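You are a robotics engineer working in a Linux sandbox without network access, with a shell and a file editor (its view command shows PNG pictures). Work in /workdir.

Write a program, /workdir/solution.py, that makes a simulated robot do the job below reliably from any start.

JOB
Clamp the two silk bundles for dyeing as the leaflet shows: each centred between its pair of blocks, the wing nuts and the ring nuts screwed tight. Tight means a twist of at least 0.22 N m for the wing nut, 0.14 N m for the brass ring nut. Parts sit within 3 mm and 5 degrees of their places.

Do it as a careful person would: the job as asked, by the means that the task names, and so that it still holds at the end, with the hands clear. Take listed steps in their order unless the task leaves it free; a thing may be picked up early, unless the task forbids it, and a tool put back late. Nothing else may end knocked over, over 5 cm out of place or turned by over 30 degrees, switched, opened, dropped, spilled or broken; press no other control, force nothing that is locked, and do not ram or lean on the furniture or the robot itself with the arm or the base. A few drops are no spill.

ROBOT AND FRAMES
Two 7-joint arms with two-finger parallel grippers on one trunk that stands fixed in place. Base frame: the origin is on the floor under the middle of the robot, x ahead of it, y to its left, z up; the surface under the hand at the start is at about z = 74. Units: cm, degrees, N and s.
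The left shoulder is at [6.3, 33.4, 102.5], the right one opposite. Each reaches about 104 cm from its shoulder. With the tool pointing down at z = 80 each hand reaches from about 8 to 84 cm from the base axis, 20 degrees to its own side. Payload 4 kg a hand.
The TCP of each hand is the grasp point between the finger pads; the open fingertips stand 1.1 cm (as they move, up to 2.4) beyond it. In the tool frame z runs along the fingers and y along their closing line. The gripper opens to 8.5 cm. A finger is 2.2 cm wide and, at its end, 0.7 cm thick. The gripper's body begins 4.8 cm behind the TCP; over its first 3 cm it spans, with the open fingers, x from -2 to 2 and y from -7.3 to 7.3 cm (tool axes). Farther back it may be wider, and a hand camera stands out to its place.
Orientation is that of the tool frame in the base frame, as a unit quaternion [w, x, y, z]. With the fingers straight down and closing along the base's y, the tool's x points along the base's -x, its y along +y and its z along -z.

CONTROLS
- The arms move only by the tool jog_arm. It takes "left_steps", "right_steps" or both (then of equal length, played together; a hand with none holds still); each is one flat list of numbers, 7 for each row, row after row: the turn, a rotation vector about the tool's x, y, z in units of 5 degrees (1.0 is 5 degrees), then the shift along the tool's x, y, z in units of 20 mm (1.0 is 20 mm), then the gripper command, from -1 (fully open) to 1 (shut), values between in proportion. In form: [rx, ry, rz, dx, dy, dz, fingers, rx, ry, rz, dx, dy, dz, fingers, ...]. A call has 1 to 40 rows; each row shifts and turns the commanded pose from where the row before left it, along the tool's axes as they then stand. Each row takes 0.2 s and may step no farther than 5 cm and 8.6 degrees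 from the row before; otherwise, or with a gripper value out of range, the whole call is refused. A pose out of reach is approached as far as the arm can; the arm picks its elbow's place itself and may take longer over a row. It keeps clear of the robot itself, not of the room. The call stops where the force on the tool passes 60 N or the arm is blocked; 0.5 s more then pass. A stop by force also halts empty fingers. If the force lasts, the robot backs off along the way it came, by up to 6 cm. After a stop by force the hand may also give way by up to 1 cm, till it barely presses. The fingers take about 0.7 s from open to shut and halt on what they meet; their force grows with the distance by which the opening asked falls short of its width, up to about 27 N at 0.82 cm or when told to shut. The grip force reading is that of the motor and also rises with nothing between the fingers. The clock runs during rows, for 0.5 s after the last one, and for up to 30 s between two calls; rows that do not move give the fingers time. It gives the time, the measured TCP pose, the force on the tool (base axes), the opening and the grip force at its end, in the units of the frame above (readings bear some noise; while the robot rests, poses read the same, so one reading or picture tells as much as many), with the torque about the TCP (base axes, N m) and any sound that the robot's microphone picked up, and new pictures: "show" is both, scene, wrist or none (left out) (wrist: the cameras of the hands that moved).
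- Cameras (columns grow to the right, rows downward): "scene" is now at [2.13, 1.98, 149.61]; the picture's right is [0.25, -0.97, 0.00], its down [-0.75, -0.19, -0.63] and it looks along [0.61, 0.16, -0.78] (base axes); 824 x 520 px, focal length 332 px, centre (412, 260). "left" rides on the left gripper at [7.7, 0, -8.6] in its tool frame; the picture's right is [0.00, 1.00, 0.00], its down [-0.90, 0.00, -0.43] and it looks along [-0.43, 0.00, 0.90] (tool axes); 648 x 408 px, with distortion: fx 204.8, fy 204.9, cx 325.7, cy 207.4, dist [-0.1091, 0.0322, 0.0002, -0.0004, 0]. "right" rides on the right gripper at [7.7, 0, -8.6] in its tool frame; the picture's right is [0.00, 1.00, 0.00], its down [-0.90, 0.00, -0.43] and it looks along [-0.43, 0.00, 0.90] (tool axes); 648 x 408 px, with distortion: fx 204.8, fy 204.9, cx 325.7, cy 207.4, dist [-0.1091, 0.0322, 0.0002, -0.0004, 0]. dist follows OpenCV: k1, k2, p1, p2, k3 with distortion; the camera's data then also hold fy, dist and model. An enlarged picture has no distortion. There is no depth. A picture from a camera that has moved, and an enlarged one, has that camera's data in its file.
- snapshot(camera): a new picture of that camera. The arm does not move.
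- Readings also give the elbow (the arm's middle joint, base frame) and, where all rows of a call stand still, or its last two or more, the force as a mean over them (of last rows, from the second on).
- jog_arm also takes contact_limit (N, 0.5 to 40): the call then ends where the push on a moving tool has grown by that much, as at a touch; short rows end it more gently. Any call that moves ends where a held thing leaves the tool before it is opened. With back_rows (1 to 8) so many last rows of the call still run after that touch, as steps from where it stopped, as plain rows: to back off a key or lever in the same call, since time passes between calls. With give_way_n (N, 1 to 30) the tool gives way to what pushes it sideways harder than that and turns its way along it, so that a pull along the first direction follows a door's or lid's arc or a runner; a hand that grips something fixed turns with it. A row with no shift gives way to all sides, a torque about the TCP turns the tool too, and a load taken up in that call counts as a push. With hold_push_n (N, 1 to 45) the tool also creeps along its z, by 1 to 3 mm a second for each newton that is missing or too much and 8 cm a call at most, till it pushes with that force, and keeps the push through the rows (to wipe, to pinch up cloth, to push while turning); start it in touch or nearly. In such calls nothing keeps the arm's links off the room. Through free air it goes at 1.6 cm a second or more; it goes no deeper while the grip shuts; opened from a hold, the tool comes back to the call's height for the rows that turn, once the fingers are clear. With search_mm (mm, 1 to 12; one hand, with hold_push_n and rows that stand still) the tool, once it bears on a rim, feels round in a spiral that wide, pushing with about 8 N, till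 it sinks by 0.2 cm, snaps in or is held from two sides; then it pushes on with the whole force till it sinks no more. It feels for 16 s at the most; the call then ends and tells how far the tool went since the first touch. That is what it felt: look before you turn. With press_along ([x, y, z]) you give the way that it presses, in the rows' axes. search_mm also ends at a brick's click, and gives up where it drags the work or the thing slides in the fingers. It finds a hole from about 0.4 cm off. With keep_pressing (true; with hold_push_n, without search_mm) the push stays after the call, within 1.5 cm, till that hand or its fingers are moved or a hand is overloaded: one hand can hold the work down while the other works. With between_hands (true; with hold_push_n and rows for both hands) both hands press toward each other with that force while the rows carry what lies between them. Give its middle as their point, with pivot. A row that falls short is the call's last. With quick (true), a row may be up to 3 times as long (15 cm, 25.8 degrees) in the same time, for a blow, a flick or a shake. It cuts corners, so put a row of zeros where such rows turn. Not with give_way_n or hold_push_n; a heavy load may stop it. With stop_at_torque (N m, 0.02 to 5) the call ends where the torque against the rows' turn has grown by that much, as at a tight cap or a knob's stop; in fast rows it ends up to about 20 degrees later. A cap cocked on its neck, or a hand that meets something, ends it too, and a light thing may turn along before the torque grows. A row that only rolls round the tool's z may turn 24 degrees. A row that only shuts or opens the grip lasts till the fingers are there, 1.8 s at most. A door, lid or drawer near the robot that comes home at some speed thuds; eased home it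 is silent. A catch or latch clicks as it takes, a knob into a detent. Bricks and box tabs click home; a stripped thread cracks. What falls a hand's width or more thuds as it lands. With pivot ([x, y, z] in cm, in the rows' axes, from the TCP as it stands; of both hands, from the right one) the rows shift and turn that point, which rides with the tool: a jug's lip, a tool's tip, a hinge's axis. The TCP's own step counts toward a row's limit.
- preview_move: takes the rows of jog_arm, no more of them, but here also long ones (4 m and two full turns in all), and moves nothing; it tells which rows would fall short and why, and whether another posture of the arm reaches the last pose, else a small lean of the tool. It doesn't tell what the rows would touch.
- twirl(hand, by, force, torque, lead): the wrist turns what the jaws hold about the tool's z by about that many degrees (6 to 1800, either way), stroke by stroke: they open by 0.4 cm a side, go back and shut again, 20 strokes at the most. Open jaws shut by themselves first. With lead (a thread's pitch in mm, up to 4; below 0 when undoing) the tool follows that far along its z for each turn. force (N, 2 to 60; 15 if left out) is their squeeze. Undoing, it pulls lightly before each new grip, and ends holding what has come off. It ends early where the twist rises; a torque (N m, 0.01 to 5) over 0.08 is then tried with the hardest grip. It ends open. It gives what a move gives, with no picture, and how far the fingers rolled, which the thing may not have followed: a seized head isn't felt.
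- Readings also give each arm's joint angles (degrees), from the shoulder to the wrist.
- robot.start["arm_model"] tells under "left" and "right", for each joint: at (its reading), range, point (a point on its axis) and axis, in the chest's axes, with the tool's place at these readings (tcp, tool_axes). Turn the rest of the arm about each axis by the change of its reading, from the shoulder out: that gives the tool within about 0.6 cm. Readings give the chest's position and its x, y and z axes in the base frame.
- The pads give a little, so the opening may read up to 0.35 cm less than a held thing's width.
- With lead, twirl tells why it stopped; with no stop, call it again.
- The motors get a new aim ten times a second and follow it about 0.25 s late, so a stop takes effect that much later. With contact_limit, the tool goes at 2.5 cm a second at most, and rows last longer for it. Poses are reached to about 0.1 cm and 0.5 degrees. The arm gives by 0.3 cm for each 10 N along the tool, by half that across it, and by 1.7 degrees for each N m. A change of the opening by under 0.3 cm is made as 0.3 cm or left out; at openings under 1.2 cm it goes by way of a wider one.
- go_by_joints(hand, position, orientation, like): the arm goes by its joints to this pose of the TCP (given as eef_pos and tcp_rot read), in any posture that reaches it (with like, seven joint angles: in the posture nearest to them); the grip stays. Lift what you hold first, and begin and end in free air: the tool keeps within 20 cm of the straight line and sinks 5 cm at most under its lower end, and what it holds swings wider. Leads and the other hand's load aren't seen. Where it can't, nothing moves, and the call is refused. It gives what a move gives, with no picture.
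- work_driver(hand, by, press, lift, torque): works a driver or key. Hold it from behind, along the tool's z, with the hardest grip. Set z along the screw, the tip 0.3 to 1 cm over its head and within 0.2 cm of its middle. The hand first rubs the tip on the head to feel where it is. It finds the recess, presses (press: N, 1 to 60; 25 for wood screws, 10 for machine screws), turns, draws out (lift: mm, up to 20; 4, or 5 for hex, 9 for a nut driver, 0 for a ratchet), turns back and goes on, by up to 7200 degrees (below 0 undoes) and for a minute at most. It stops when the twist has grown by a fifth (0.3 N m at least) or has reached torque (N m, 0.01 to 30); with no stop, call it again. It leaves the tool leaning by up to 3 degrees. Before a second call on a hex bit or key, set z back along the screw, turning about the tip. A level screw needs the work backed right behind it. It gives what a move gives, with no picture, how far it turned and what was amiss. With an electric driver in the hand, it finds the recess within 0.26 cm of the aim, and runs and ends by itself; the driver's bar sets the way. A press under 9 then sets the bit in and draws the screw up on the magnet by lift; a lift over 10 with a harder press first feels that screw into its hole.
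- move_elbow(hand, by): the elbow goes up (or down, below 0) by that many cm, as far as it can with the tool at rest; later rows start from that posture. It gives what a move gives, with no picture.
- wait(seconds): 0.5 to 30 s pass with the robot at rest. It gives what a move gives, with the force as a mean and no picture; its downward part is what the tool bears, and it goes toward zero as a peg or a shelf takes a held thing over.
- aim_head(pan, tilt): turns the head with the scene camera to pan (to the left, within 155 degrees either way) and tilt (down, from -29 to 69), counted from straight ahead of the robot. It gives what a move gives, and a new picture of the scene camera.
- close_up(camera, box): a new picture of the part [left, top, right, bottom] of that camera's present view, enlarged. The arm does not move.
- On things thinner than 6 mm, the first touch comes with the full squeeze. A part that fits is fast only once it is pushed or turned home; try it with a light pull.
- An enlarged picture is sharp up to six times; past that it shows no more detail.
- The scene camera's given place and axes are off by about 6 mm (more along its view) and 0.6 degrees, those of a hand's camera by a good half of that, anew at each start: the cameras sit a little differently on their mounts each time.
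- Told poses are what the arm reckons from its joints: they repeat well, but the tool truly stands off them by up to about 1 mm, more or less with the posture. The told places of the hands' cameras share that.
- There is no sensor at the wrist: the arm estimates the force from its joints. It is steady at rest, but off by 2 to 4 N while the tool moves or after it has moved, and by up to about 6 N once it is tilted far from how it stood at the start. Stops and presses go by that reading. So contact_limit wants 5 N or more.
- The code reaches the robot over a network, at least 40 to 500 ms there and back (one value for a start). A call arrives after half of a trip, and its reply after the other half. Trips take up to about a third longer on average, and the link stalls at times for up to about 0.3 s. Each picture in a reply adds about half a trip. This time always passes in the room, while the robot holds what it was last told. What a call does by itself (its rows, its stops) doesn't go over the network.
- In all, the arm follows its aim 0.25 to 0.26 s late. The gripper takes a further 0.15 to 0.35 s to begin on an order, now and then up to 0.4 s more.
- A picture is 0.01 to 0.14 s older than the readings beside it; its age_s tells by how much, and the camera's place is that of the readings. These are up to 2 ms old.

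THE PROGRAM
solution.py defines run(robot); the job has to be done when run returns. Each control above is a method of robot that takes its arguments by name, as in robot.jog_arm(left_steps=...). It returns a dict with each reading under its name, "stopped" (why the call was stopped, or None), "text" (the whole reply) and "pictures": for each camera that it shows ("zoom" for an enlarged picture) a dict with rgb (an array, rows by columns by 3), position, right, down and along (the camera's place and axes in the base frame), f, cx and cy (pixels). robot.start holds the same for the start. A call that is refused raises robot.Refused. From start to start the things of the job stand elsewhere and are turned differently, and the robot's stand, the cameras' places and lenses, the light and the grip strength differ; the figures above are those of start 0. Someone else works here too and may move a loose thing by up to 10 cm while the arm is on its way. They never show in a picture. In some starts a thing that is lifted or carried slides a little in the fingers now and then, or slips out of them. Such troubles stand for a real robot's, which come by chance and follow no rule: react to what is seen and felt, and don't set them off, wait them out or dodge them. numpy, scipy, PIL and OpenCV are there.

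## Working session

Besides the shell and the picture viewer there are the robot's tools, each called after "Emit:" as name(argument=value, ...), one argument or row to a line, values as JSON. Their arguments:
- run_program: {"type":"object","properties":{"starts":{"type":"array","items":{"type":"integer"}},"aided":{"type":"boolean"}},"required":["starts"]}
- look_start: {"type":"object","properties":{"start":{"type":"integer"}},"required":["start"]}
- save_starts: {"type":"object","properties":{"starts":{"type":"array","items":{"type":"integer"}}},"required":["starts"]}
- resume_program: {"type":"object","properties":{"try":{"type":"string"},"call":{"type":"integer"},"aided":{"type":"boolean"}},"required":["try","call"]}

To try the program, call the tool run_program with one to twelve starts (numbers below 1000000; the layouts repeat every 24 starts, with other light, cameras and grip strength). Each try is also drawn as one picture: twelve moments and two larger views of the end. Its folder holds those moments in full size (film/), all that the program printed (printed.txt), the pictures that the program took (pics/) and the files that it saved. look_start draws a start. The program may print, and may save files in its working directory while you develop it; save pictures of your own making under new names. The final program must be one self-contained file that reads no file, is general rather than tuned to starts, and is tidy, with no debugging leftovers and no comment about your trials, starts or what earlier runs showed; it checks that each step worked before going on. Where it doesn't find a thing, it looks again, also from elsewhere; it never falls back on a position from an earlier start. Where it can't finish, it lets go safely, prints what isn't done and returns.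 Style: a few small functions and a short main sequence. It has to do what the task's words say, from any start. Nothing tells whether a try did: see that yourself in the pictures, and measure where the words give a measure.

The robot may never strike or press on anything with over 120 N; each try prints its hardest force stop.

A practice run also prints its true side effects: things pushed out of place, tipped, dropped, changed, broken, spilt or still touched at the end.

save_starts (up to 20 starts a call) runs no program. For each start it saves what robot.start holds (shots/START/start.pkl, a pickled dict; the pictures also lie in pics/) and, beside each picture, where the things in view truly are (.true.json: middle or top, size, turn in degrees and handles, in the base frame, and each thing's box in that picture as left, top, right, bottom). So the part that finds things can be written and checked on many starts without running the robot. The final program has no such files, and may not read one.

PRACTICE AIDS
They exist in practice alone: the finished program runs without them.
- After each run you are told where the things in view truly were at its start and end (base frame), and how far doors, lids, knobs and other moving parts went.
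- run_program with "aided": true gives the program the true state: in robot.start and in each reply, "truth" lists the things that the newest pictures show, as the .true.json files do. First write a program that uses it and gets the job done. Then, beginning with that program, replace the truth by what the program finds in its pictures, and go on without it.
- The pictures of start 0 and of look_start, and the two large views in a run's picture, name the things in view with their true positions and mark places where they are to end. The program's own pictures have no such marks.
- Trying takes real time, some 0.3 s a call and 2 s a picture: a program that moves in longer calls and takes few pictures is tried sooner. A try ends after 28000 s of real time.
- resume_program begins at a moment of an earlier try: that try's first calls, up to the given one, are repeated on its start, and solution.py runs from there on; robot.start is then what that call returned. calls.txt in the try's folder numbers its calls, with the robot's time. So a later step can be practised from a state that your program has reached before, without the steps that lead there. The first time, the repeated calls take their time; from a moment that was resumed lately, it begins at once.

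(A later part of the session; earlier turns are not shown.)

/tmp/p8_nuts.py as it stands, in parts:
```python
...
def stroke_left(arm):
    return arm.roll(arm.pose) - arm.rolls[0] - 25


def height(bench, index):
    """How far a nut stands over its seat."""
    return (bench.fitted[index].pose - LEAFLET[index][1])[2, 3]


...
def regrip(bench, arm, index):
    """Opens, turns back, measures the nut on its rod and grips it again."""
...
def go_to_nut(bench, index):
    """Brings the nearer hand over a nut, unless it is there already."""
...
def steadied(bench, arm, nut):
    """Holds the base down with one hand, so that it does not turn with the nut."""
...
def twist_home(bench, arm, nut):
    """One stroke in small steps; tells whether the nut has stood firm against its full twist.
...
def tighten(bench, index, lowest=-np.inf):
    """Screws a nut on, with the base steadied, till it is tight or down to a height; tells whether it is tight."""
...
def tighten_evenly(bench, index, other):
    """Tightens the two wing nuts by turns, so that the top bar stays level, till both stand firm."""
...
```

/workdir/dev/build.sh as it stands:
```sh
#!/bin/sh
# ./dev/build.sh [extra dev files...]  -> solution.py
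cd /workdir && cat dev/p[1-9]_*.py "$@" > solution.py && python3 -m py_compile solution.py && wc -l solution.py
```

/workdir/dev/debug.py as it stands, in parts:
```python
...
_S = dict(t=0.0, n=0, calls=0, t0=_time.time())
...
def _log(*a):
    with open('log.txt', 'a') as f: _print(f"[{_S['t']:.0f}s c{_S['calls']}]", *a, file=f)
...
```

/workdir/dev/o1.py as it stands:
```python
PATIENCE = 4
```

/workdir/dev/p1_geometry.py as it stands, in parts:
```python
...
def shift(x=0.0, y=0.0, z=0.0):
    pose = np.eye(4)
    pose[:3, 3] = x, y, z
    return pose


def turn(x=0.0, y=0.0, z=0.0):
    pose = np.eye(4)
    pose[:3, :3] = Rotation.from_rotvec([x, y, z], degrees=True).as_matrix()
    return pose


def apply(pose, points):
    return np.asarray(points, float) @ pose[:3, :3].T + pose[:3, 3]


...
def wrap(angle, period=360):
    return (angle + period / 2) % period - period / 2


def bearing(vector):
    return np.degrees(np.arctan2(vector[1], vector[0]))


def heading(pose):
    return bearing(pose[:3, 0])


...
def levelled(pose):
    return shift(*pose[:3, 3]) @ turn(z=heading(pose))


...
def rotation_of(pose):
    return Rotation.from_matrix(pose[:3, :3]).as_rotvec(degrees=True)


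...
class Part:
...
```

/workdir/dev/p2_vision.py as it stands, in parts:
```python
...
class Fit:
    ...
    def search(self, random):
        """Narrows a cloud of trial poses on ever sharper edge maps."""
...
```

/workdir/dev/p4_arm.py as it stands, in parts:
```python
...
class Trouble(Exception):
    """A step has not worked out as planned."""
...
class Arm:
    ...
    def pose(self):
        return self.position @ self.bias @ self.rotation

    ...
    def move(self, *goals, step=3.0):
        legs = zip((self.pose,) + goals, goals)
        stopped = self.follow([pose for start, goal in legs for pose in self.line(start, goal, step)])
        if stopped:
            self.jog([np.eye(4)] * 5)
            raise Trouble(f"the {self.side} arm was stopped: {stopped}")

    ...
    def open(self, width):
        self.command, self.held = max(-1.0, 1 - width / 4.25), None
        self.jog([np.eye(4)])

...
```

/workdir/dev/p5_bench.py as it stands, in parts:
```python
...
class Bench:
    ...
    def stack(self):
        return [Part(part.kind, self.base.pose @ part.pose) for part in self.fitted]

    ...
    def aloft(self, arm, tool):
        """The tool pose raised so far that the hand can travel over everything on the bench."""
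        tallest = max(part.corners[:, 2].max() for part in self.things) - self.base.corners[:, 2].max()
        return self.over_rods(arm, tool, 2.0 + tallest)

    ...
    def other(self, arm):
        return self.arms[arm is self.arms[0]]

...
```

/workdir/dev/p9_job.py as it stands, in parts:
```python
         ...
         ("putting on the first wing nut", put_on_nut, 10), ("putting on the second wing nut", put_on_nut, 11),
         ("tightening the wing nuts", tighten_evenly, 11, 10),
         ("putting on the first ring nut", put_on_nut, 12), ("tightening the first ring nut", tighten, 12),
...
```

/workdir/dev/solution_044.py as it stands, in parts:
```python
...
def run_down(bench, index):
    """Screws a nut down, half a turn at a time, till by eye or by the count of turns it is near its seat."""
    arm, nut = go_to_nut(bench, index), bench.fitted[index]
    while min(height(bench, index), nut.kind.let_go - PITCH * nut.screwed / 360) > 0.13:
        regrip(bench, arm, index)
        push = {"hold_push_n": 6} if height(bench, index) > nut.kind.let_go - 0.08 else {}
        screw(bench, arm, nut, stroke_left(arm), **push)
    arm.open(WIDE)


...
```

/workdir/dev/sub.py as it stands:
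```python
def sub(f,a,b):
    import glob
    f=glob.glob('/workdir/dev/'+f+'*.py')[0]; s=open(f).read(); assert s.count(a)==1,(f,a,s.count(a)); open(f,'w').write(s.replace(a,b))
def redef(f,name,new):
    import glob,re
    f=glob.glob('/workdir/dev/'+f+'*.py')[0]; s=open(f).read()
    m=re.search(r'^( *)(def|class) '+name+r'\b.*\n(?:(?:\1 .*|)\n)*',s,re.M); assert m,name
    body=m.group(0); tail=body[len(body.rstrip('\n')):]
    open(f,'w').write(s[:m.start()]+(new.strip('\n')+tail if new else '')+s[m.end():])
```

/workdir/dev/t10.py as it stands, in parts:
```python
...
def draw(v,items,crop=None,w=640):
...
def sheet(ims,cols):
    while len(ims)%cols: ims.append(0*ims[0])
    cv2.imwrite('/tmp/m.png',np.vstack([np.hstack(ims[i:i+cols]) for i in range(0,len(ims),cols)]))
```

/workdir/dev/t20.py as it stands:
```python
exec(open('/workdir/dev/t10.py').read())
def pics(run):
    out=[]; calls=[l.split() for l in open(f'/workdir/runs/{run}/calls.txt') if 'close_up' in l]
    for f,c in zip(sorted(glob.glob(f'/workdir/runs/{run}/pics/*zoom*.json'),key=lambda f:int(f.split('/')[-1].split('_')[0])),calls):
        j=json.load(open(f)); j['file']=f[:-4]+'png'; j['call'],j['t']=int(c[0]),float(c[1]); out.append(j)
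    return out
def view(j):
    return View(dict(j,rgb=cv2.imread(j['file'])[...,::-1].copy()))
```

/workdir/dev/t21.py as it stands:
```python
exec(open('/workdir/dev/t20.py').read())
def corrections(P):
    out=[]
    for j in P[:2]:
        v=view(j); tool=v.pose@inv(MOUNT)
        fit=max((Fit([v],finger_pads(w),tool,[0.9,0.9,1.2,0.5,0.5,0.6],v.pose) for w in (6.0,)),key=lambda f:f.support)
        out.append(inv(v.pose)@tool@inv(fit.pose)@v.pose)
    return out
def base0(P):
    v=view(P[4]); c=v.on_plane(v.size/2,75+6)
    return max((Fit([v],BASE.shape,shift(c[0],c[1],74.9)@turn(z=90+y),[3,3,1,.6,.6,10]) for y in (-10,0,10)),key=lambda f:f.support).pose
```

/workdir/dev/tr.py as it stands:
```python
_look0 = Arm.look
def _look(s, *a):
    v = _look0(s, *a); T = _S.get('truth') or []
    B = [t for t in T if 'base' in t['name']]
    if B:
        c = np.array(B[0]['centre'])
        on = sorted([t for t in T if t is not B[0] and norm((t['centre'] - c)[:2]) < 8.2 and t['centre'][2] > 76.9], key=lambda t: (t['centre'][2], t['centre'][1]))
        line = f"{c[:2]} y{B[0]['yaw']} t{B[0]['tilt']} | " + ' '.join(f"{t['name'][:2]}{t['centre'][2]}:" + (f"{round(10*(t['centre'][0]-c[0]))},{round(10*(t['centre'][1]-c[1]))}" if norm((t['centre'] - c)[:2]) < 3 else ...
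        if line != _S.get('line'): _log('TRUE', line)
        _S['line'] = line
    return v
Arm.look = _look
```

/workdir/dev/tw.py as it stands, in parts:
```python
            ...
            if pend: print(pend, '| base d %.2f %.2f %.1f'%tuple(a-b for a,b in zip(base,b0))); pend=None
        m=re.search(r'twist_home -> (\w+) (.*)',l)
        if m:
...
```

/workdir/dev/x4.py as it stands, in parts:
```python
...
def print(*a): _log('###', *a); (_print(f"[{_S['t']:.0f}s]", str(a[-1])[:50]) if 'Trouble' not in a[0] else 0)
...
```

Emit:
resume_program(
  try="044_start348",
  call=560,
  aided=true,
)

```text
start 348: the program ran to its end; ended at 1114 s after 3 calls; force stops 0; side effects: none; picture: runs/047_start348/film.png
truly, at the start (base frame, cm): clamp base middle [64.5, 1.5, 82.7], turned -90.0 degrees; red round block middle [77.5, -16.0, 75.4], turned 90.0 degrees; red round block middle [68.0, -26.0, 75.4], turned 90.0 degrees; cream silk bundle middle [58.9, 17.9, 75.8], turned 98.0 degrees; clamp bar middle [77.5, 24.0, 75.5], turned 90.0 degrees; yellow square block middle [78.4, -24.5, 75.4], turned -123.0 degrees; yellow square block middle [68.0, -16.0, 75.4], turned 90.0 degrees; pink silk bundle middle [57.5, 30.2, 75.8], turned 88.0 degrees; clamp bar middle [68.0, 24.0, 75.5], turned 90.0 degrees; steel washer middle [77.5, 5.5, 75.8], turned 90.0 degrees; steel washer middle [77.5, -2.5, 75.8], turned 90.0 degrees; wing nut middle [62.4, -13.8, 75.8], turned 99.0 degrees; brass ring nut middle [61.1, -23.7, 77.0], turned -65.0 degrees; wing nut middle [55.5, -15.5, 75.8], turned 90.0 degrees; brass ring nut middle [56.3, -23.7, 77.0], turned 36.0 degrees; blue work board middle [67.0, 1.5, 74.8], turned -90.0 degrees
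truly, at the end (base frame, cm): clamp base middle [64.6, 1.6, 82.7], turned -90.0 degrees; red round block middle [64.7, 1.5, 80.0], turned 90.0 degrees; cream silk bundle middle [64.6, 1.5, 78.6], turned 89.0 degrees; clamp bar middle [64.7, 1.6, 86.1], turned 90.0 degrees; yellow square block middle [64.7, 1.6, 85.0], turned 0.0 degrees; pink silk bundle middle [64.6, 1.7, 83.6], turned 89.0 degrees; clamp bar middle [64.6, 1.5, 81.1], turned 90.0 degrees; steel washer middle [64.6, -5.9, 86.8], turned 46.0 degrees; steel washer middle [64.7, 9.1, 86.8], turned 180.0 degrees; wing nut middle [64.6, 9.1, 87.9], turned 48.0 degrees; brass ring nut middle [61.1, -23.7, 77.0], turned -65.0 degrees; wing nut middle [64.6, -5.9, 88.0], turned 125.0 degrees; brass ring nut middle [56.3, -23.7, 77.0], turned 36.0 degrees; blue work board middle [67.0, 1.5, 74.8], turned -90.0 degrees; clamp leaflet middle [94.0, 1.5, 87.3], turned -90.0 degrees; blue tie-dyed t-shirt middle [67.2, -55.4, 77.2], its own corners (two of the hem, then the upper outer ends) [[75.1, -54.9, 74.1], [67.9, -55.9, 74.1], [62.2, -45.6, 74.1], [72.7, -63.1, 74.1]], the middle of its top edge [58.8, -53.2, 74.5], 20% lying open
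scene [('clamp bas', [64.6, 1.6, 82.7]), ('red round', [64.7, 1.5, 80.0]), ('cream sil', [64.6, 1.5, 78.6])]
left [('clamp bas', [64.6, 1.6, 82.7]), ('red round', [64.7, 1.5, 80.0]), ('cream sil', [64.6, 1.5, 78.6])]
right [('clamp bas', [64.6, 1.6, 82.7]), ('red round', [64.7, 1.5, 80.0]), ('cream sil', [64.6, 1.5, 78.6])]
```

```bash
cd /workdir; cat > /tmp/a.py <<'E'
exec(open('/workdir/dev/t21.py').read())
P=pics('044_start348'); B0=shift(64.6,1.6,74.9)@turn(z=90)
idx=[i for i,j in enumerate(P) if j['call']>550 and j['position'][0]<59 and 92<j['position'][2]<95.5]
print([(i,P[i]['call']) for i in idx])
ims=[]
for i in idx:
    v=view(P[i]); st=[Part(k,B0@p) for k,p in LEAFLET[:8]]
    f=max((Fit([v],BASE.shape,B0,[s,s,.4,.6,.6,4*s],cover=[q.triangles for q in st]) for s in (.5,1.,1.5)),key=lambda f:f.support); B=f.pose
    st=[Part(k,B@p) for k,p in LEAFLET[:8]]
    out=[]
    for p in st[1:]:
        g=Fit([v],p.kind.shape,p.pose,[.6,.2,.1,0,0,2*(p.kind.period>0)],shift(*p.pose[:3,3])@turn(z=heading(B)),[q.triangles for q in st if q is not p])
        out.append(f"{p.kind.name[:3]} {(inv(B)@g.pose)[0,3]:.2f}({g.support:.1f})")
    it=[(p.kind.shape,p.pose,[q.triangles for q in st if q is not p]) for p in st[:3]]+[(BASE.shape,B,[q.triangles for q in st])]
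    ims.append(draw(v,it,apply(B,[(-5,3,1.8),(5,3,1.8),(5,3,6),(-5,3,6)])))
    print(i,P[i]['call'],B[:3,3],round(heading(B),1),round(f.support,2),*out)
sheet(ims,3)
E
python3 /tmp/a.py
```

```text
[(113, 563), (117, 606), (125, 690), (149, 819), (179, 1022)]
113 563 [64.53  1.11 75.07] 89.8 0.29 cre 0.11(0.3) red 0.32(0.5) cla -0.13(0.4) yel 0.00(0.0) pin 0.33(0.3) yel 0.10(0.3) cla -0.21(0.2)
117 606 [64.63  1.6  74.62] 90.2 0.46 cre -0.01(0.3) red -0.15(0.4) cla -0.03(0.5) yel 0.00(0.0) pin 0.16(0.3) yel -0.05(0.5) cla 0.02(0.4)
125 690 [64.56  1.1  75.14] 89.8 0.28 cre -0.03(0.3) red 0.05(0.5) cla -0.19(0.4) yel 0.00(0.0) pin 0.20(0.3) yel 0.35(0.4) cla -0.18(0.4)
149 819 [64.76  1.33 74.62] 90.4 0.4 cre -0.06(0.3) red -0.35(0.4) cla -0.09(0.5) yel -0.00(0.0) pin 0.14(0.4) yel -0.07(0.5) cla 0.04(0.4)
179 1022 [64.92  0.9  75.21] 88.3 0.22 cre -0.04(0.3) red -0.01(0.4) cla -0.17(0.4) yel 0.00(0.0) pin 0.20(0.3) yel 0.28(0.4) cla -0.15(0.4)
```

View /tmp/m.png

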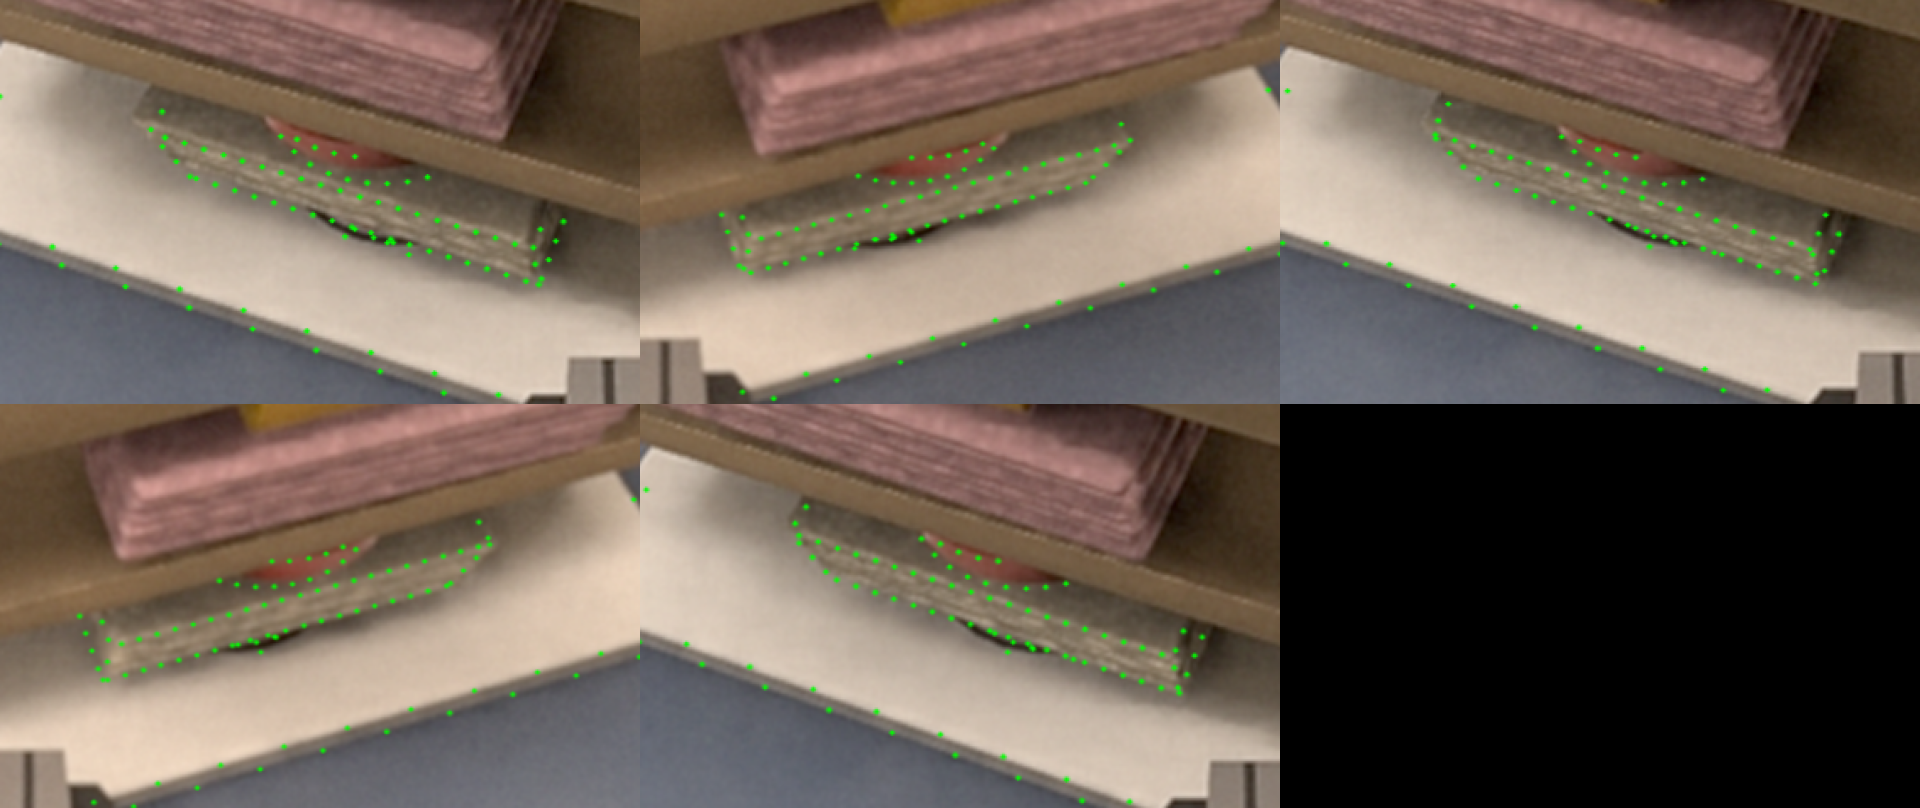

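```bash
cd /workdir; cat dev/res.sh; cat > /tmp/a.py <<'E'
exec(open('/workdir/dev/t21.py').read())
P=pics('044_start348'); C=corrections(P)
d=eval(open('/workdir/runs/045_start348/state_530.txt').read())
for c,a in zip(C,d['arms']): print(np.round(c[:3,3],2),rotation_of(c),'|',np.round(np.array(a[1])[:3,3],2),rotation_of(np.array(a[1])),a[2:])
print(d['step'],np.array(d['base'])[:3,3],[(k,np.round(np.array(p)[:3,3],2),heading(np.array(p)),s) for k,p,s in d['fitted'][10:]])
E
python3 /tmp/a.py
cat > dev/tr2.py <<'E'
_screw1 = screw
def screw(b, a, nut, angle, **k):
    _screw1(b, a, nut, angle, **k)
    _S['k'] = _S.get('k', 0) + 1
    if a.width < 1.58 or a.twist > 0.3 or _S['k'] % 6 == 0:
        T = b.robot.snapshot(camera=b.other(a).side).get('truth') or []
        B = [t for t in T if 'base' in t['name']][0]; c = np.array(B['centre'])
        on = sorted([t for t in T if t is not B and norm((t['centre'] - c)[:2]) < 8.2 and t['centre'][2] > 76.9], key=lambda t: (round(t['centre'][2]), t['centre'][1]))
        _log('STEP', a.side[0], f"{a.twist:5.2f}/{a.width:.2f} {c[:2]} | " + ' '.join(f"{t['name'][:2]}{t['centre'][2]}:" + (f"{round(10*(t['centre'][0]-c[0]))},{round(10*(t['centre'][1]-c[1]))}" if norm((t['centre'] - c)[:2]) < 3 else f"y{t['yaw']:.0f}") + (f"t{t['tilt']}" if t['tilt'] else '') for t in on if 'wash' not in t['name']))
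_LAST = 6
E
```

```text
#!/bin/sh
# res.sh run call [extra files]
cd /workdir; r=$1; c=$2; shift; shift; echo "_RESUME = $(cat runs/$r/state_$c.txt)" > dev/o2.py; dev/build.sh dev/debug.py dev/o1.py dev/o2.py "$@"
[-0.01 -0.   -0.26] [ 0.02 -0.05 -0.1 ] | [-0.01 -0.03 -0.34] [-0.04 -0.05 -0.07] (-0.2705882352941178, False)
[-0.27  0.02  0.86] [-0.    0.1  -0.09] | [-0.27 -0.01  0.78] [-0.03  0.06 -0.09] (0.2941176470588235, True)
5 [64.63  1.45 74.95] [('wing nut', array([-7.55,  0.  , 12.19]), np.float64(34.46551389793277), 1407.7800069708314), ('wing nut', array([ 7.55,  0.  , 12.19]), np.float64(-42.77704494838047), 1484.6031500425067)]
```

```bash
cd /workdir; cat > /tmp/a.py <<'E'
exec(open('/workdir/dev/t21.py').read())
d=eval(open('/workdir/runs/045_start348/state_530.txt').read())
d['base']=(shift(0.02,0.15,0)@np.array(d['base'])).tolist()
k,p,s=d['fitted'][11]; d['fitted'][11]=(k,(shift(z=-0.06)@np.array(p)).tolist(),s+180)
open('/workdir/runs/044_start348/state_560.txt','w').write(repr(d))
E
python3 /tmp/a.py; dev/res.sh 044_start348 560 dev/tr2.py
```

```text
1771 solution.py
```

Emit:
resume_program(
  try="044_start348",
  call=560,
  aided=true,
)

```text
start 348: the program ran to its end; ended at 1420 s after 191 calls; force stops 0; side effects: none; picture: runs/048_start348/film.png
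truly, at the start (base frame, cm): clamp base middle [64.5, 1.5, 82.7], turned -90.0 degrees; red round block middle [77.5, -16.0, 75.4], turned 90.0 degrees; red round block middle [68.0, -26.0, 75.4], turned 90.0 degrees; cream silk bundle middle [58.9, 17.9, 75.8], turned 98.0 degrees; clamp bar middle [77.5, 24.0, 75.5], turned 90.0 degrees; yellow square block middle [78.4, -24.5, 75.4], turned -123.0 degrees; yellow square block middle [68.0, -16.0, 75.4], turned 90.0 degrees; pink silk bundle middle [57.5, 30.2, 75.8], turned 88.0 degrees; clamp bar middle [68.0, 24.0, 75.5], turned 90.0 degrees; steel washer middle [77.5, 5.5, 75.8], turned 90.0 degrees; steel washer middle [77.5, -2.5, 75.8], turned 90.0 degrees; wing nut middle [62.4, -13.8, 75.8], turned 99.0 degrees; brass ring nut middle [61.1, -23.7, 77.0], turned -65.0 degrees; wing nut middle [55.5, -15.5, 75.8], turned 90.0 degrees; brass ring nut middle [56.3, -23.7, 77.0], turned 36.0 degrees; blue work board middle [67.0, 1.5, 74.8], turned -90.0 degrees
truly, at the end (base frame, cm): clamp base middle [64.9, 1.4, 82.7], turned -92.0 degrees; red round block middle [64.9, 1.0, 80.0], turned 87.0 degrees; cream silk bundle middle [64.9, 1.2, 78.6], turned 87.0 degrees; clamp bar middle [64.9, 1.4, 86.0], turned 87.0 degrees; yellow square block middle [64.9, 1.3, 85.0], turned -2.0 degrees; pink silk bundle middle [64.9, 1.4, 83.6], turned 87.0 degrees; clamp bar middle [64.9, 1.3, 81.1], turned 88.0 degrees; steel washer middle [64.6, -6.2, 86.8], turned 41.0 degrees; steel washer middle [65.3, 8.9, 86.8], turned 177.0 degrees; wing nut middle [65.2, 8.8, 87.9], turned -156.0 degrees; brass ring nut middle [61.1, -23.7, 77.0], turned -65.0 degrees; wing nut middle [64.6, -6.1, 87.9], turned 61.0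 degrees; brass ring nut middle [56.3, -23.7, 77.0], turned 36.0 degrees; blue tie-dyed t-shirt middle [67.2, -55.4, 77.2], its own corners (two of the hem, then the upper outer ends) [[75.1, -54.9, 74.1], [67.9, -55.9, 74.1], [62.2, -45.6, 74.1], [72.7, -63.1, 74.1]], the middle of its top edge [58.8, -53.2, 74.5], 20% lying open
[1419s] The clamp is built and tight.
[1419s] END real 1200
```

```bash
cd /workdir; grep -E "STEP|regrip|tighten" runs/048_start348/log.txt | cut -c1-170
```

```text
[0s c2] tighten STATE n=12
[1144s c15] regrip -> 11 height 0.077 screwed 1665 w 1.6 real 99
[1152s c22] STEP l  0.07/1.60 [64.6  1.6] | cr78.6:0,-1 re80.0:1,-1 cl81.1:1,-1 pi83.6:1,1 ye85.0:1,0 cl86.1:1,0 wi88.0:y125 wi87.9:y-12
[1160s c29] STEP l  0.01/1.60 [64.6  1.6] | cr78.6:0,-1 re80.0:1,-1 cl81.1:0,-1 pi83.6:0,1 ye85.0:0,0 cl86.1:1,0 wi88.0:y125 wi87.9:y-71
[1169s c36] STEP l  0.22/1.60 [64.6  1.6] | cr78.6:0,-1 re80.0:1,-1 cl81.1:0,-1 pi83.6:0,1 ye85.0:0,0 cl86.1:1,0t1 wi88.0:y125 wi87.9:y-132
[1183s c42] tighten STATE n=12
[1222s c60] regrip -> 10 height 0.126 screwed 1408 w 1.6 real 323
[1229s c66] STEP r -0.02/1.60 [64.6  1.6] | cr78.6:0,-1 re80.0:1,-1 cl81.1:0,-1 pi83.6:0,1 ye85.0:0,0 cl86.1:1,0t1 wi88.0:y75 wi87.9:y-141
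[1238s c73] STEP r -0.08/1.60 [64.6  1.6] | cr78.6:0,-2 re80.0:1,-2 cl81.1:0,-1 pi83.6:0,0 ye85.0:0,-1 cl86.1:0,0 wi88.0:y15 wi87.9:y-141
[1247s c80] STEP r -0.06/1.60 [64.6  1.6] | cr78.6:0,-2 re80.0:0,-2 cl81.1:0,-1 pi83.6:0,0 ye85.0:0,-1 cl86.1:0,0 wi87.9:y-45 wi87.9:y-141
[1267s c90] regrip -> 10 height 0.047 screwed 1598 w 1.6 real 589
[1272s c95] STEP r -0.02/1.60 [64.6  1.6] | cr78.6:0,-2 re80.0:0,-3 cl81.1:0,-1 pi83.5:0,0 ye84.9:0,-1 cl86.0:0,0 wi87.9:y-103 wi87.8:y-148
[1277s c99] STEP r -0.07/1.57 [64.6  1.6] | cr78.6:0,-2 re80.0:0,-3 cl81.1:0,-1 pi83.6:0,0 ye84.9:0,-1 cl86.0:0,0 wi87.9:y-127 wi87.9:y-149
[1279s c101] STEP r -0.03/1.54 [64.6  1.6] | cr78.6:0,-2 re80.0:0,-4 cl81.1:0,-1 pi83.6:0,0 ye84.9:0,-1 cl86.0:0,0 wi87.9:y-128 wi87.9:y-148
[1280s c103] STEP r -0.02/1.47 [64.6  1.6] | cr78.6:0,-2 re80.0:0,-4 cl81.1:0,-1 pi83.6:0,0 ye84.9:0,-1 cl86.0:0,0 wi87.9:y-133 wi87.9:y-148
[1282s c105] STEP r  0.16/1.47 [64.6  1.6] | cr78.6:0,-3 re80.0:0,-4 cl81.1:0,-1 pi83.5:0,0 ye84.9:0,-1 cl86.0:0,0 wi87.9:y-142 wi87.9:y-148
[1284s c107] STEP r  0.18/1.47 [64.6  1.6] | cr78.6:0,-3 re80.0:0,-4 cl81.1:0,-1 pi83.6:0,0 ye84.9:0,-1 cl86.0:0,0 wi87.9:y-152 wi87.9:y-149
[1286s c109] STEP r  0.09/1.47 [64.6  1.6] | cr78.6:0,-3 re80.0:0,-4 cl81.1:0,-1 pi83.5:0,0 ye84.9:0,-1 cl86.0:0,0 wi87.9:y-161 wi87.9:y-148
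[1288s c111] STEP r  0.25/1.47 [64.6  1.5] | cr78.6:0,-2 re80.0:0,-3 cl81.1:0,0 pi83.5:0,1 ye84.9:0,0 cl86.0:0,1 wi87.9:y-171 wi87.9:y-148
[1290s c113] STEP r  0.21/1.47 [64.6  1.5] | cr78.6:0,-2 re80.0:0,-3 cl81.1:0,0 pi83.5:0,1 ye84.9:0,0 cl86.0:0,1 wi87.9:y179 wi87.9:y-148
[1292s c115] STEP r  0.22/1.54 [64.6  1.5] | cr78.6:0,-2 re80.0:0,-3 cl81.1:0,0 pi83.5:0,1 ye84.9:0,0 cl86.0:0,1 wi87.9:y171 wi87.9:y-148
[1294s c117] STEP r  0.29/1.54 [64.6  1.5] | cr78.6:0,-2 re80.0:0,-3 cl81.1:0,0 pi83.5:0,1 ye84.9:0,0 cl86.0:0,1 wi87.9:y161 wi87.9:y-147
[1296s c119] STEP r  0.31/1.54 [64.6  1.5] | cr78.6:0,-2 re80.0:0,-3 cl81.1:0,0 pi83.5:0,1 ye84.9:0,0 cl86.0:0,1 wi87.9:y151 wi87.9:y-147
[1297s c121] STEP r  0.39/1.54 [64.6  1.5] | cr78.6:0,-2 re80.0:0,-3 cl81.1:0,-1 pi83.5:0,1 ye84.9:0,0 cl86.0:0,1 wi87.9:y142 wi87.9:y-147
[1315s c128] regrip -> 10 height -0.006 screwed 1778 w 1.6 real 889
[1317s c130] STEP r  0.06/1.57 [64.6  1.5] | cr78.6:0,-2 re80.0:0,-3 cl81.1:0,-1 pi83.5:0,1 ye84.9:0,0 cl86.0:0,1 wi87.9:y141 wi87.9:y-147
[1319s c132] STEP r  0.11/1.54 [64.6  1.5] | cr78.6:0,-2 re80.0:0,-3 cl81.1:0,-1 pi83.5:0,1 ye84.9:0,0 cl86.0:0,1 wi87.9:y141 wi87.9:y-147
[1321s c134] STEP r  0.43/1.54 [64.6  1.5] | cr78.6:0,-2 re80.0:0,-3 cl81.1:0,-1 pi83.5:0,1 ye84.9:0,0 cl86.0:0,1 wi87.9:y138 wi87.9:y-147
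[1323s c136] STEP r  0.60/1.54 [64.6  1.5] | cr78.6:0,-2 re80.0:0,-3 cl81.1:0,-1 pi83.5:0,1 ye84.9:0,0 cl86.0:0,1 wi87.9:y129 wi87.9:y-147
[1324s c138] STEP r  0.40/1.54 [64.6  1.5] | cr78.6:0,-2 re80.0:0,-3 cl81.1:0,-1 pi83.5:0,1 ye84.9:0,0 cl86.0:0,1 wi87.9:y119 wi87.9:y-147
[1326s c140] STEP r  0.73/1.54 [64.6  1.5] | cr78.6:0,-2 re80.0:0,-3 cl81.1:0,-1 pi83.5:0,1 ye84.9:0,0 cl86.0:0,1 wi87.9:y110 wi87.9:y-147
[1328s c142] STEP r  0.62/1.57 [64.6  1.5] | cr78.6:0,-2 re80.0:0,-3 cl81.1:0,-1 pi83.5:0,1 ye84.9:0,0 cl86.0:0,1 wi87.9:y101 wi87.9:y-147
[1330s c144] STEP r  0.86/1.60 [64.6  1.5] | cr78.6:0,-2 re80.0:0,-3 cl81.1:0,-1 pi83.5:0,1 ye84.9:0,0 cl86.0:0,1 wi87.9:y92 wi87.9:y-147
[1332s c146] STEP r  0.81/1.60 [64.6  1.5] | cr78.6:0,-2 re80.0:0,-3 cl81.1:0,-1 pi83.5:0,1 ye84.9:0,0 cl86.0:0,1 wi87.9:y82 wi87.9:y-147
[1334s c148] STEP r  1.11/1.60 [64.6  1.5] | cr78.6:0,-2 re80.0:0,-3 cl81.1:0,-1 pi83.5:0,1 ye84.9:0,0 cl86.0:0,1 wi87.9:y73 wi87.9:y-147
[1336s c150] STEP r  1.13/1.63 [64.6  1.5] | cr78.6:-1,-2 re80.0:0,-3 cl81.1:0,-1 pi83.5:0,1 ye84.9:0,0 cl86.0:0,1 wi87.9:y63 wi87.9:y-148
[1350s c155] tighten STATE n=12
[1392s c174] regrip -> 11 height 0.032 screwed 1855 w 1.6 real 1140
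[1394s c176] STEP l  0.21/1.57 [64.6  1.5] | cr78.6:0,-2 re80.0:0,-3 cl81.1:0,-1 pi83.5:0,1 ye84.9:0,0 cl86.0:0,1 wi87.9:y63 wi87.9:y-148
[1396s c178] STEP l  0.28/1.54 [64.6  1.5] | cr78.6:0,-2 re80.0:0,-3 cl81.1:0,-1 pi83.5:0,1 ye84.9:0,0 cl86.0:0,1 wi87.9:y63 wi87.9:y-148
[1397s c180] STEP l  1.02/1.57 [64.6  1.5] | cr78.6:0,-2 re80.0:0,-3 cl81.1:0,-1 pi83.5:0,1 ye84.9:0,0 cl86.0:0,1 wi87.9:y63 wi87.9:y-148
[1399s c182] STEP l  1.34/1.63 [64.8  1.4] | cr78.7:0,-2t1 re80.1:0,-4t1 cl81.1:0,-1t1 pi83.6:-1,0t1 ye85.0:-1,-1t1 cl86.1:-1,0t1 wi88.0:y61t1 wi88.0:y-155t1
```

```bash
cd /workdir; cat > /tmp/a.py <<'E'
import re,glob,numpy as np
for f in sorted(glob.glob('runs/04[15]_start*/log.txt')):
    L=open(f).read().split('\n'); D={10:[],11:[]}; last=None; fin={}
    for l in L:
        m=re.search(r'measure -> in base (\S+) (\S+) (\S+) r \S+ \S+ (\S+)',l)
        if m: last=float(m[4])
        m=re.search(r'regrip -> (1[01]) height (\S+) screwed (\S+)',l)
        if m: D[int(m[1])].append((float(m[2]),float(m[3]),last))
    out=[]
    for k in 10,11:
        d=np.array(D[k]); 
        # true turning from headings
        rot=[d[0,1]]
        for a,b in zip(d,d[1:]):
            s=b[1]-a[1]; rot.append(rot[-1]+s+((a[2]-b[2]-s+120)%180-120))
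        rot=np.array(rot); c=d[:,0]+.125*rot/360; m=np.median(c[2:])
        ph=((m-.125*rot[-1]/360-.125*d[-1,2]/360)+.01)%.0625-.01
        out.append(f"c={m:.3f} ph={ph:.3f} end={m-.125*rot[-1]/360:6.3f} res "+' '.join(f'{round(100*(x-m)):d}' for x in c))
    print(f[5:17],f'{out[0]:75s}|',out[1])
E
python3 /tmp/a.py
```

```text
041_start306 c=0.627 ph=0.002 end=-0.112 res 0 1 0 0 0 1 0 0 0 -2 1 -1                  | c=0.649 ph=0.024 end=-0.108 res -1 -1 0 0 0 1 0 1 1 -1 -1 2 -2
041_start307 c=0.629 ph=0.003 end= 0.027 res 1 1 0 0 0 0 0 0 0 -2 -1                    | c=0.649 ph=0.023 end= 0.012 res 0 2 0 0 0 1 -1 0 0 1 0
041_start308 c=0.625 ph=0.000 end= 0.017 res 0 1 0 1 0 0 0 0 0 -1 -1                    | c=0.635 ph=0.010 end= 0.056 res 0 0 0 0 0 1 0 1 -1 2
041_start309 c=0.627 ph=0.001 end= 0.025 res 0 1 0 0 0 0 0 0 0 1                        | c=0.655 ph=0.030 end=-0.039 res 0 0 0 1 -1 1 0 0 -1 0 -1 1
041_start310 c=0.628 ph=0.003 end= 0.024 res 0 0 0 1 0 1 0 1 0 -1 -1                    | c=0.645 ph=0.019 end= 0.013 res 0 0 -1 0 -1 0 -1 0 -1 0 0
041_start311 c=0.655 ph=0.030 end= 0.078 res -2 -1 0 -1 0 -1 -2 3 0 2                   | c=0.642 ph=0.017 end= 0.003 res -1 0 -1 0 0 1 -2 -1 -1 1 0
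041_start312 c=0.628 ph=0.003 end=-0.004 res 0 1 0 0 -1 1 0 0 0 0 2                     | c=0.641 ph=0.016 end= 0.004 res 0 0 -1 -1 -1 0 1 0 0 1 3
041_start313 c=0.634 ph=0.009 end= 0.030 res 1 0 0 0 0 0 -1 1 0 -1 -1                   | c=0.646 ph=0.020 end= 0.002 res 0 0 0 0 -1 0 -1 0 0 0 1
041_start314 c=0.642 ph=0.021 end= 0.011 res -1 0 0 1 -1 0 0 1 1 0 0                    | c=0.626 ph=-0.000 end= 0.008 res 0 0 0 0 -1 0 0 0 0 0
041_start315 c=0.624 ph=-0.001 end= 0.017 res 0 0 0 0 0 0 0 0 -1 0                      | c=0.637 ph=0.012 end=-0.000 res 0 1 -1 0 0 0 0 0 0 1 2
045_start340 c=0.623 ph=-0.002 end= 0.019 res 0 1 0 0 0 0 0 0 -1 1                      | c=0.641 ph=0.016 end=-0.050 res 0 0 -1 0 0 1 0 0 0 2 -1 1
045_start341 c=0.631 ph=0.006 end=-0.003 res 1 0 0 0 0 0 0 0 0 1 3                      | c=0.616 ph=-0.009 end=-0.001 res 1 0 1 1 1 0 -1 0 -5 0
045_start347 c=0.627 ph=-0.003 end= 0.074 res 0 1 0 0 0 0 0 0 0                         | c=0.652 ph=0.027 end=-0.037 res -1 0 0 0 0 0 -1 0 0 0 -1 2
045_start348 c=0.626 ph=0.001 end= 0.010 res 0 0 0 0 0 0 -1 -2 -3 1                     | c=0.642 ph=0.017 end= 0.009 res 0 0 0 0 -1 1 0 0 -1 2 0
```

```bash
cd /workdir; cat > /tmp/a.py <<'E'
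exec(open('/workdir/dev/t21.py').read())
for r in sorted(glob.glob('/workdir/runs/044_start*')):
    P=pics(r.split('/')[-1]); s=''
    for a,b in zip(P,P[1:]):
        if b['call']==a['call']+1 and b['t']-a['t']<0.9 and a['f']>560 and a['t']>1200 and 101.5<a['position'][2]<104.2 and b['f']<400: s+='R' if a['along'][0]>0 else 'L'
    print(r[-3:],s.count('R'),s.count('L'),s)
E
python3 /tmp/a.py; for s in 340 341 347 348; do grep -E "regrip -> 1[23]" runs/045_start$s/log.txt | awk '{printf "%s:%s ", $5, $9}'; echo; done
```

```text
340 12 12 RRRRRRRRRRRRLLLLLLLLLLLL
341 12 12 LLLLLLLLLLLLRRRRRRRRRRRR
342 12 12 RRRRRRRRRRRRLLLLLLLLLLLL
343 0 24 LLLLLLLLLLLLLLLLLLLLLLLL
344 0 24 LLLLLLLLLLLLLLLLLLLLLLLL
345 0 24 LLLLLLLLLLLLLLLLLLLLLLLL
346 12 12 RRRRRRRRRRRRLLLLLLLLLLLL
347 12 12 RRRRRRRRRRRRLLLLLLLLLLLL
348 12 12 RRRRRRRRRRRRLLLLLLLLLLLL
349 0 24 LLLLLLLLLLLLLLLLLLLLLLLL
351 24 0 RRRRRRRRRRRRRRRRRRRRRRRR
353 25 0 RRRRRRRRRRRRRRRRRRRRRRRRR
12:139 12:319 12:500 12:680 12:862 12:1042 12:1222 12:1403 12:1582 12:1763 12:1953 12:2133 13:37 13:217 13:397 13:576 13:757 13:938 13:1118 13:1299 13:1480 13:1660 13:1840 13:2030 
12:47 12:227 12:407 12:588 12:767 12:948 12:1128 12:1308 12:1487 12:1668 12:1858 12:2038 13:146 13:325 13:507 13:686 13:866 13:1045 13:1225 13:1405 13:1585 13:1764 13:1954 13:2134 
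12:139 12:318 12:498 12:678 12:857 12:1037 12:1216 12:1395 12:1575 12:1755 12:1945 12:2125 13:36 13:215 13:397 13:576 13:758 13:938 13:1119 13:1299 13:1480 13:1660 13:1840 13:2030 
12:145 12:324 12:504 12:684 12:863 12:1044 12:1222 12:1401 12:1583 12:1763 12:1953 12:2123 13:43 13:222 13:402 13:581 13:761 13:940 13:1120 13:1301 13:1479 13:1659 13:1849 13:2029 
```

```bash
cd /workdir; cat > /tmp/a.py <<'E'
exec(open('/workdir/dev/t21.py').read())
for r in '044_start340','044_start348':
    P=pics(r); s=[]
    for a,b in zip(P,P[1:]):
        if b['call']==a['call']+1 and b['t']-a['t']<0.9 and a['f']>560 and a['t']>1200 and 101.5<a['position'][2]<104.2 and b['f']<400 and a['along'][0]>0:
            s.append(f"{a['call']}:{a['position'][2]:.2f}/{bearing(a['along']):.0f}")
    print(r,*s)
E
python3 /tmp/a.py; sed -n 940,985p runs/044_start340/calls.txt | awk '{printf "%s:%s%s ", $1,$2, ($4=="jog_arm"?"":"("$4")")}'
```

```text
044_start340 801:103.25/-51 810:103.12/-52 819:103.15/-50 828:103.14/-51 836:103.35/-51 844:103.05/-52 851:102.90/-50 862:102.97/-51 873:102.86/-51 891:102.94/-50 920:102.83/-60 947:102.68/-52
044_start348 737:102.76/-55 744:102.92/-55 752:103.28/-55 763:103.16/-55 774:103.09/-55 781:103.11/-55 792:103.07/-54 803:102.82/-55 811:102.86/-54 825:103.08/-55 850:102.59/-62 876:102.72/-64
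940:1641.3 941:1642.4 942:1643.6 943:1644.8 944:1646.0 945:1648.2 946:1653.3 947:1653.4(close_up) 948:1653.5(close_up) 949:1659.7 950:1661.5 951:1662.7 952:1663.9 953:1665.1 954:1666.2 955:1667.4 956:1668.6 957:1669.8 958:1671.0 959:1672.2 960:1673.3 961:1674.5 962:1675.7 963:1676.8 964:1678.1 965:1679.3 966:1680.6 967:1681.8 968:1683.0 969:1684.1 970:1685.7 971:1688.9 972:1692.3 973:1694.5(go_by_joints) 974:1695.8 975:1699.7 976:1704.1 977:1707.5 978:1707.5(close_up) 979:1709.0 980:1709.8 981:1710.6 982:1711.4 983:1712.2 984:1714.8 985:1715.5 
```

```bash
cd /workdir; cat > /tmp/a.py <<'E'
exec(open('/workdir/dev/t21.py').read())
for r,y in ('044_start340',6.5),('044_start348',1.5):
    P=pics(r); C=corrections(P)[1]; B=shift(64.8,y,74.95)@turn(z=90); print(r)
    for a,b in zip(P,P[1:]):
        if b['call']==a['call']+1 and b['t']-a['t']<0.9 and a['f']>560 and a['t']>1200 and 101.5<a['position'][2]<104.2 and b['f']<400 and a['along'][0]>0:
            va,vb=view(a),view(b); va.pose=va.pose@C; vb.pose=vb.pose@C
            st=[Part(k,B@p).triangles for k,p in LEAFLET[:12]]
            for s in 1.0,0.4: B=Fit([vb,va],BASE.shape,levelled(B),[s,s,s/2,.6,.6,4*s],cover=st).pose
            g=B@shift(z=.3)@LEAFLET[12][1]; g=shift(*g[:3,3])@turn(z=bearing(a['along']))
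            f=Fit([va],RING_NUT.shape,g,[.002,.15,.45,0,0,15],g)
            e=inv(B@LEAFLET[12][1])@f.pose; h=wrap(heading(e),180)
            print(a['call'],f"h {e[2,3]:.3f} yaw {h:.0f} phase {(e[2,3]-.125*h/360+.02)%.0625-.02:.3f} s {f.support:.2f} base {B[:2,3]} {heading(B):.1f}")
E
python3 /tmp/a.py
```

```text
044_start340
801 h 0.499 yaw 39 phase -0.014 s 0.49 base [64.88  6.23] 90.6
810 h 0.653 yaw 38 phase 0.015 s 0.55 base [64.83  6.29] 90.4
819 h 0.605 yaw 39 phase 0.029 s 0.53 base [64.85  6.29] 90.3
828 h 0.463 yaw 38 phase 0.012 s 0.55 base [64.93  6.27] 90.8
836 h 0.494 yaw 39 phase -0.020 s 0.54 base [64.91  6.25] 90.3
844 h 0.471 yaw 39 phase 0.020 s 0.55 base [64.96  6.27] 90.7
851 h 0.376 yaw 39 phase -0.012 s 0.55 base [64.96  6.28] 90.8
862 h 0.353 yaw 38 phase 0.027 s 0.56 base [65.    6.26] 90.8
873 h 0.307 yaw 38 phase -0.019 s 0.55 base [64.97  6.26] 90.8
891 h 0.378 yaw 39 phase -0.011 s 0.47 base [65.02  6.27] 90.6
920 h 0.315 yaw 28 phase -0.007 s 0.52 base [64.99  6.27] 90.9
947 h 0.324 yaw 38 phase -0.002 s 0.46 base [65.02  6.29] 90.7
044_start348
737 h 0.329 yaw 35 phase 0.004 s 0.52 base [64.82  1.45] 89.9
744 h 0.293 yaw 35 phase 0.031 s 0.52 base [64.83  1.51] 90.0
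752 h 0.473 yaw 35 phase 0.023 s 0.52 base [64.83  1.58] 90.0
763 h 0.407 yaw 35 phase 0.020 s 0.53 base [64.84  1.57] 90.0
774 h 0.468 yaw 36 phase 0.018 s 0.53 base [64.84  1.57] 89.9
781 h 0.400 yaw 36 phase 0.013 s 0.53 base [64.85  1.57] 89.9
792 h 0.457 yaw 35 phase 0.007 s 0.55 base [64.94  1.59] 90.3
803 h 0.271 yaw 35 phase 0.009 s 0.53 base [64.95  1.37] 90.9
811 h 0.440 yaw 34 phase -0.009 s 0.55 base [64.95  1.45] 90.9
825 h 0.380 yaw 35 phase -0.007 s 0.51 base [64.88  1.37] 90.3
850 h -0.224 yaw 25 phase 0.018 s 0.09 base [64.87  0.16] 90.2
876 h 0.269 yaw 25 phase 0.010 s 0.06 base [64.85  0.03] 90.3
```

```bash
cd /workdir; cat > /tmp/e.py <<'E'
exec(open('/workdir/dev/sub.py').read())
sub('p8','/ 360) > 0.13:','/ 360) > 0.16:')
redef('p8','twist_home','''def twist_home(bench, arm, index, lowest):
    """One stroke in small steps, down to a height at most; tells whether the nut has stood firm against its twist.

    The twist reading is rough, so the hand goes on till the reading stays well over the twist asked
    for, or till the seated nut begins to pry the fingers apart.
    """
    nut, twists = bench.fitted[index], [arm.twist]
    while stroke_left(arm) > 0 and height(bench, index) >= lowest:
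        screw(bench, arm, nut, 10)
        twists.append(arm.twist)
        if arm.width > nut.kind.grips[0].width + 0.15 or min(twists[-2:]) - min(twists) > 0.9:
            return arm.twist - min(twists) > nut.kind.tight
    return False
''')
redef('p8','tighten','''def tighten(bench, index, lowest=-np.inf, proofs=2):
    """Screws a nut on, with the base steadied, till it is tight or down to a height; tells whether it is tight.

    It counts as tight once it has stood firm in as many strokes running as proofs are asked for.
    """
    arm, nut, firm = go_to_nut(bench, index), bench.fitted[index], 0
    with steadied(bench, bench.other(arm), bench.stack[index]):
        try:
            for _ in range(14):
                regrip(bench, arm, index)
                firm = firm + 1 if twist_home(bench, arm, index, lowest) else 0
                if firm == proofs or height(bench, index) < lowest:
                    break
            else:
                raise Trouble(f"the {nut.kind.name} does not come tight")
        finally:
            arm.open(WIDE)
    arm.move(bench.aloft(arm, arm.pose), step=1.5)
    if firm and height(bench, index) > 0.4:
        raise Trouble(f"the {nut.kind.name} sticks above its seat")
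    return firm == proofs
''')
redef('p8','tighten_evenly','''def tighten_evenly(bench, *pair):
    """Tightens the wing nuts by short turns till both stand firm; a tilted bar would squeeze the blocks aside."""
    (other, index), was_tight = sorted(pair, key=lambda index: height(bench, index)), False
    for _ in range(24):
        tight = tighten(bench, index, height(bench, other) - (0.1 if was_tight else 0.02), proofs=1)
        if tight and was_tight:
            return
        index, other, was_tight = other, index, tight
    raise Trouble("the wing nuts do not come tight")
''')
sub('p9','tighten_evenly, 11, 10','tighten_evenly, 10, 11')
E
python3 /tmp/e.py; echo "_LAST = 6" > dev/l6.py; dev/res.sh 044_start348 560 dev/tr.py dev/l6.py
```

```text
1777 solution.py
```

Emit:
resume_program(
  try="044_start348",
  call=560,
  aided=true,
)

```text
start 348: the program crashed; ended at 1114 s after 2 calls; force stops 0; side effects: none; picture: runs/049_start348/film.png
truly, at the start (base frame, cm): clamp base middle [64.5, 1.5, 82.7], turned -90.0 degrees; red round block middle [77.5, -16.0, 75.4], turned 90.0 degrees; red round block middle [68.0, -26.0, 75.4], turned 90.0 degrees; cream silk bundle middle [58.9, 17.9, 75.8], turned 98.0 degrees; clamp bar middle [77.5, 24.0, 75.5], turned 90.0 degrees; yellow square block middle [78.4, -24.5, 75.4], turned -123.0 degrees; yellow square block middle [68.0, -16.0, 75.4], turned 90.0 degrees; pink silk bundle middle [57.5, 30.2, 75.8], turned 88.0 degrees; clamp bar middle [68.0, 24.0, 75.5], turned 90.0 degrees; steel washer middle [77.5, 5.5, 75.8], turned 90.0 degrees; steel washer middle [77.5, -2.5, 75.8], turned 90.0 degrees; wing nut middle [62.4, -13.8, 75.8], turned 99.0 degrees; brass ring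 nut middle [61.1, -23.7, 77.0], turned -65.0 degrees; wing nut middle [55.5, -15.5, 75.8], turned 90.0 degrees; brass ring nut middle [56.3, -23.7, 77.0], turned 36.0 degrees; blue work board middle [67.0, 1.5, 74.8], turned -90.0 degrees
truly, at the end (base frame, cm): clamp base middle [64.6, 1.6, 82.7], turned -90.0 degrees; red round block middle [64.7, 1.5, 80.0], turned 90.0 degrees; cream silk bundle middle [64.6, 1.5, 78.6], turned 89.0 degrees; clamp bar middle [64.7, 1.6, 86.1], turned 90.0 degrees; yellow square block middle [64.7, 1.6, 85.0], turned 0.0 degrees; pink silk bundle middle [64.6, 1.7, 83.6], turned 89.0 degrees; clamp bar middle [64.6, 1.5, 81.1], turned 90.0 degrees; steel washer middle [64.6, -5.9, 86.8], turned 46.0 degrees; steel washer middle [64.7, 9.1, 86.8], turned 180.0 degrees; wing nut middle [64.6, 9.1, 87.9], turned 48.0 degrees; brass ring nut middle [61.1, -23.7, 77.0], turned -65.0 degrees; wing nut middle [64.6, -5.9, 88.0], turned 125.0 degrees; brass ring nut middle [56.3, -23.7, 77.0], turned 36.0 degrees; blue work board middle [67.0, 1.5, 74.8], turned -90.0 degrees; clamp leaflet middle [94.0, 1.5, 87.3], turned -90.0 degrees; blue tie-dyed t-shirt middle [67.2, -55.4, 77.2], its own corners (two of the hem, then the upper outer ends) [[75.1, -54.9, 74.1], [67.9, -55.9, 74.1], [62.2, -45.6, 74.1], [72.7, -63.1, 74.1]], the middle of its top edge [58.8, -53.2, 74.5], 20% lying open
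Traceback (most recent call last):
  File "solution.py", line 1760, in run
    _run(_Robot(robot))
    ~~~~^^^^^^^^^^^^^^^
  File "solution.py", line 1658, in run
    action(bench, *arguments)
    ~~~~~~^^^^^^^^^^^^^^^^^^^
  File "solution.py", line 1752, in g
    def g(*a): _S['step'] = i; return f(*a)
                                      ~^^^^
  File "solution.py", line 1496, in tighten_evenly
    tight = tighten(bench, index, height(bench, other) - (0.1 if was_tight else 0.02), proofs=1)
  File "solution.py", line 1714, in g
    if before: _log(name, before(*a, **k))
                          ~~~~~~^^^^^^^^^
TypeError: <lambda>() got an unexpected keyword argument 'proofs'
```

```bash
cd /workdir; grep -E "TRUE|regrip|twist_home ->" runs/049_start348/log.txt | cut -c1-230
```

```text
grep: runs/049_start348/log.txt: No such file or directory
```

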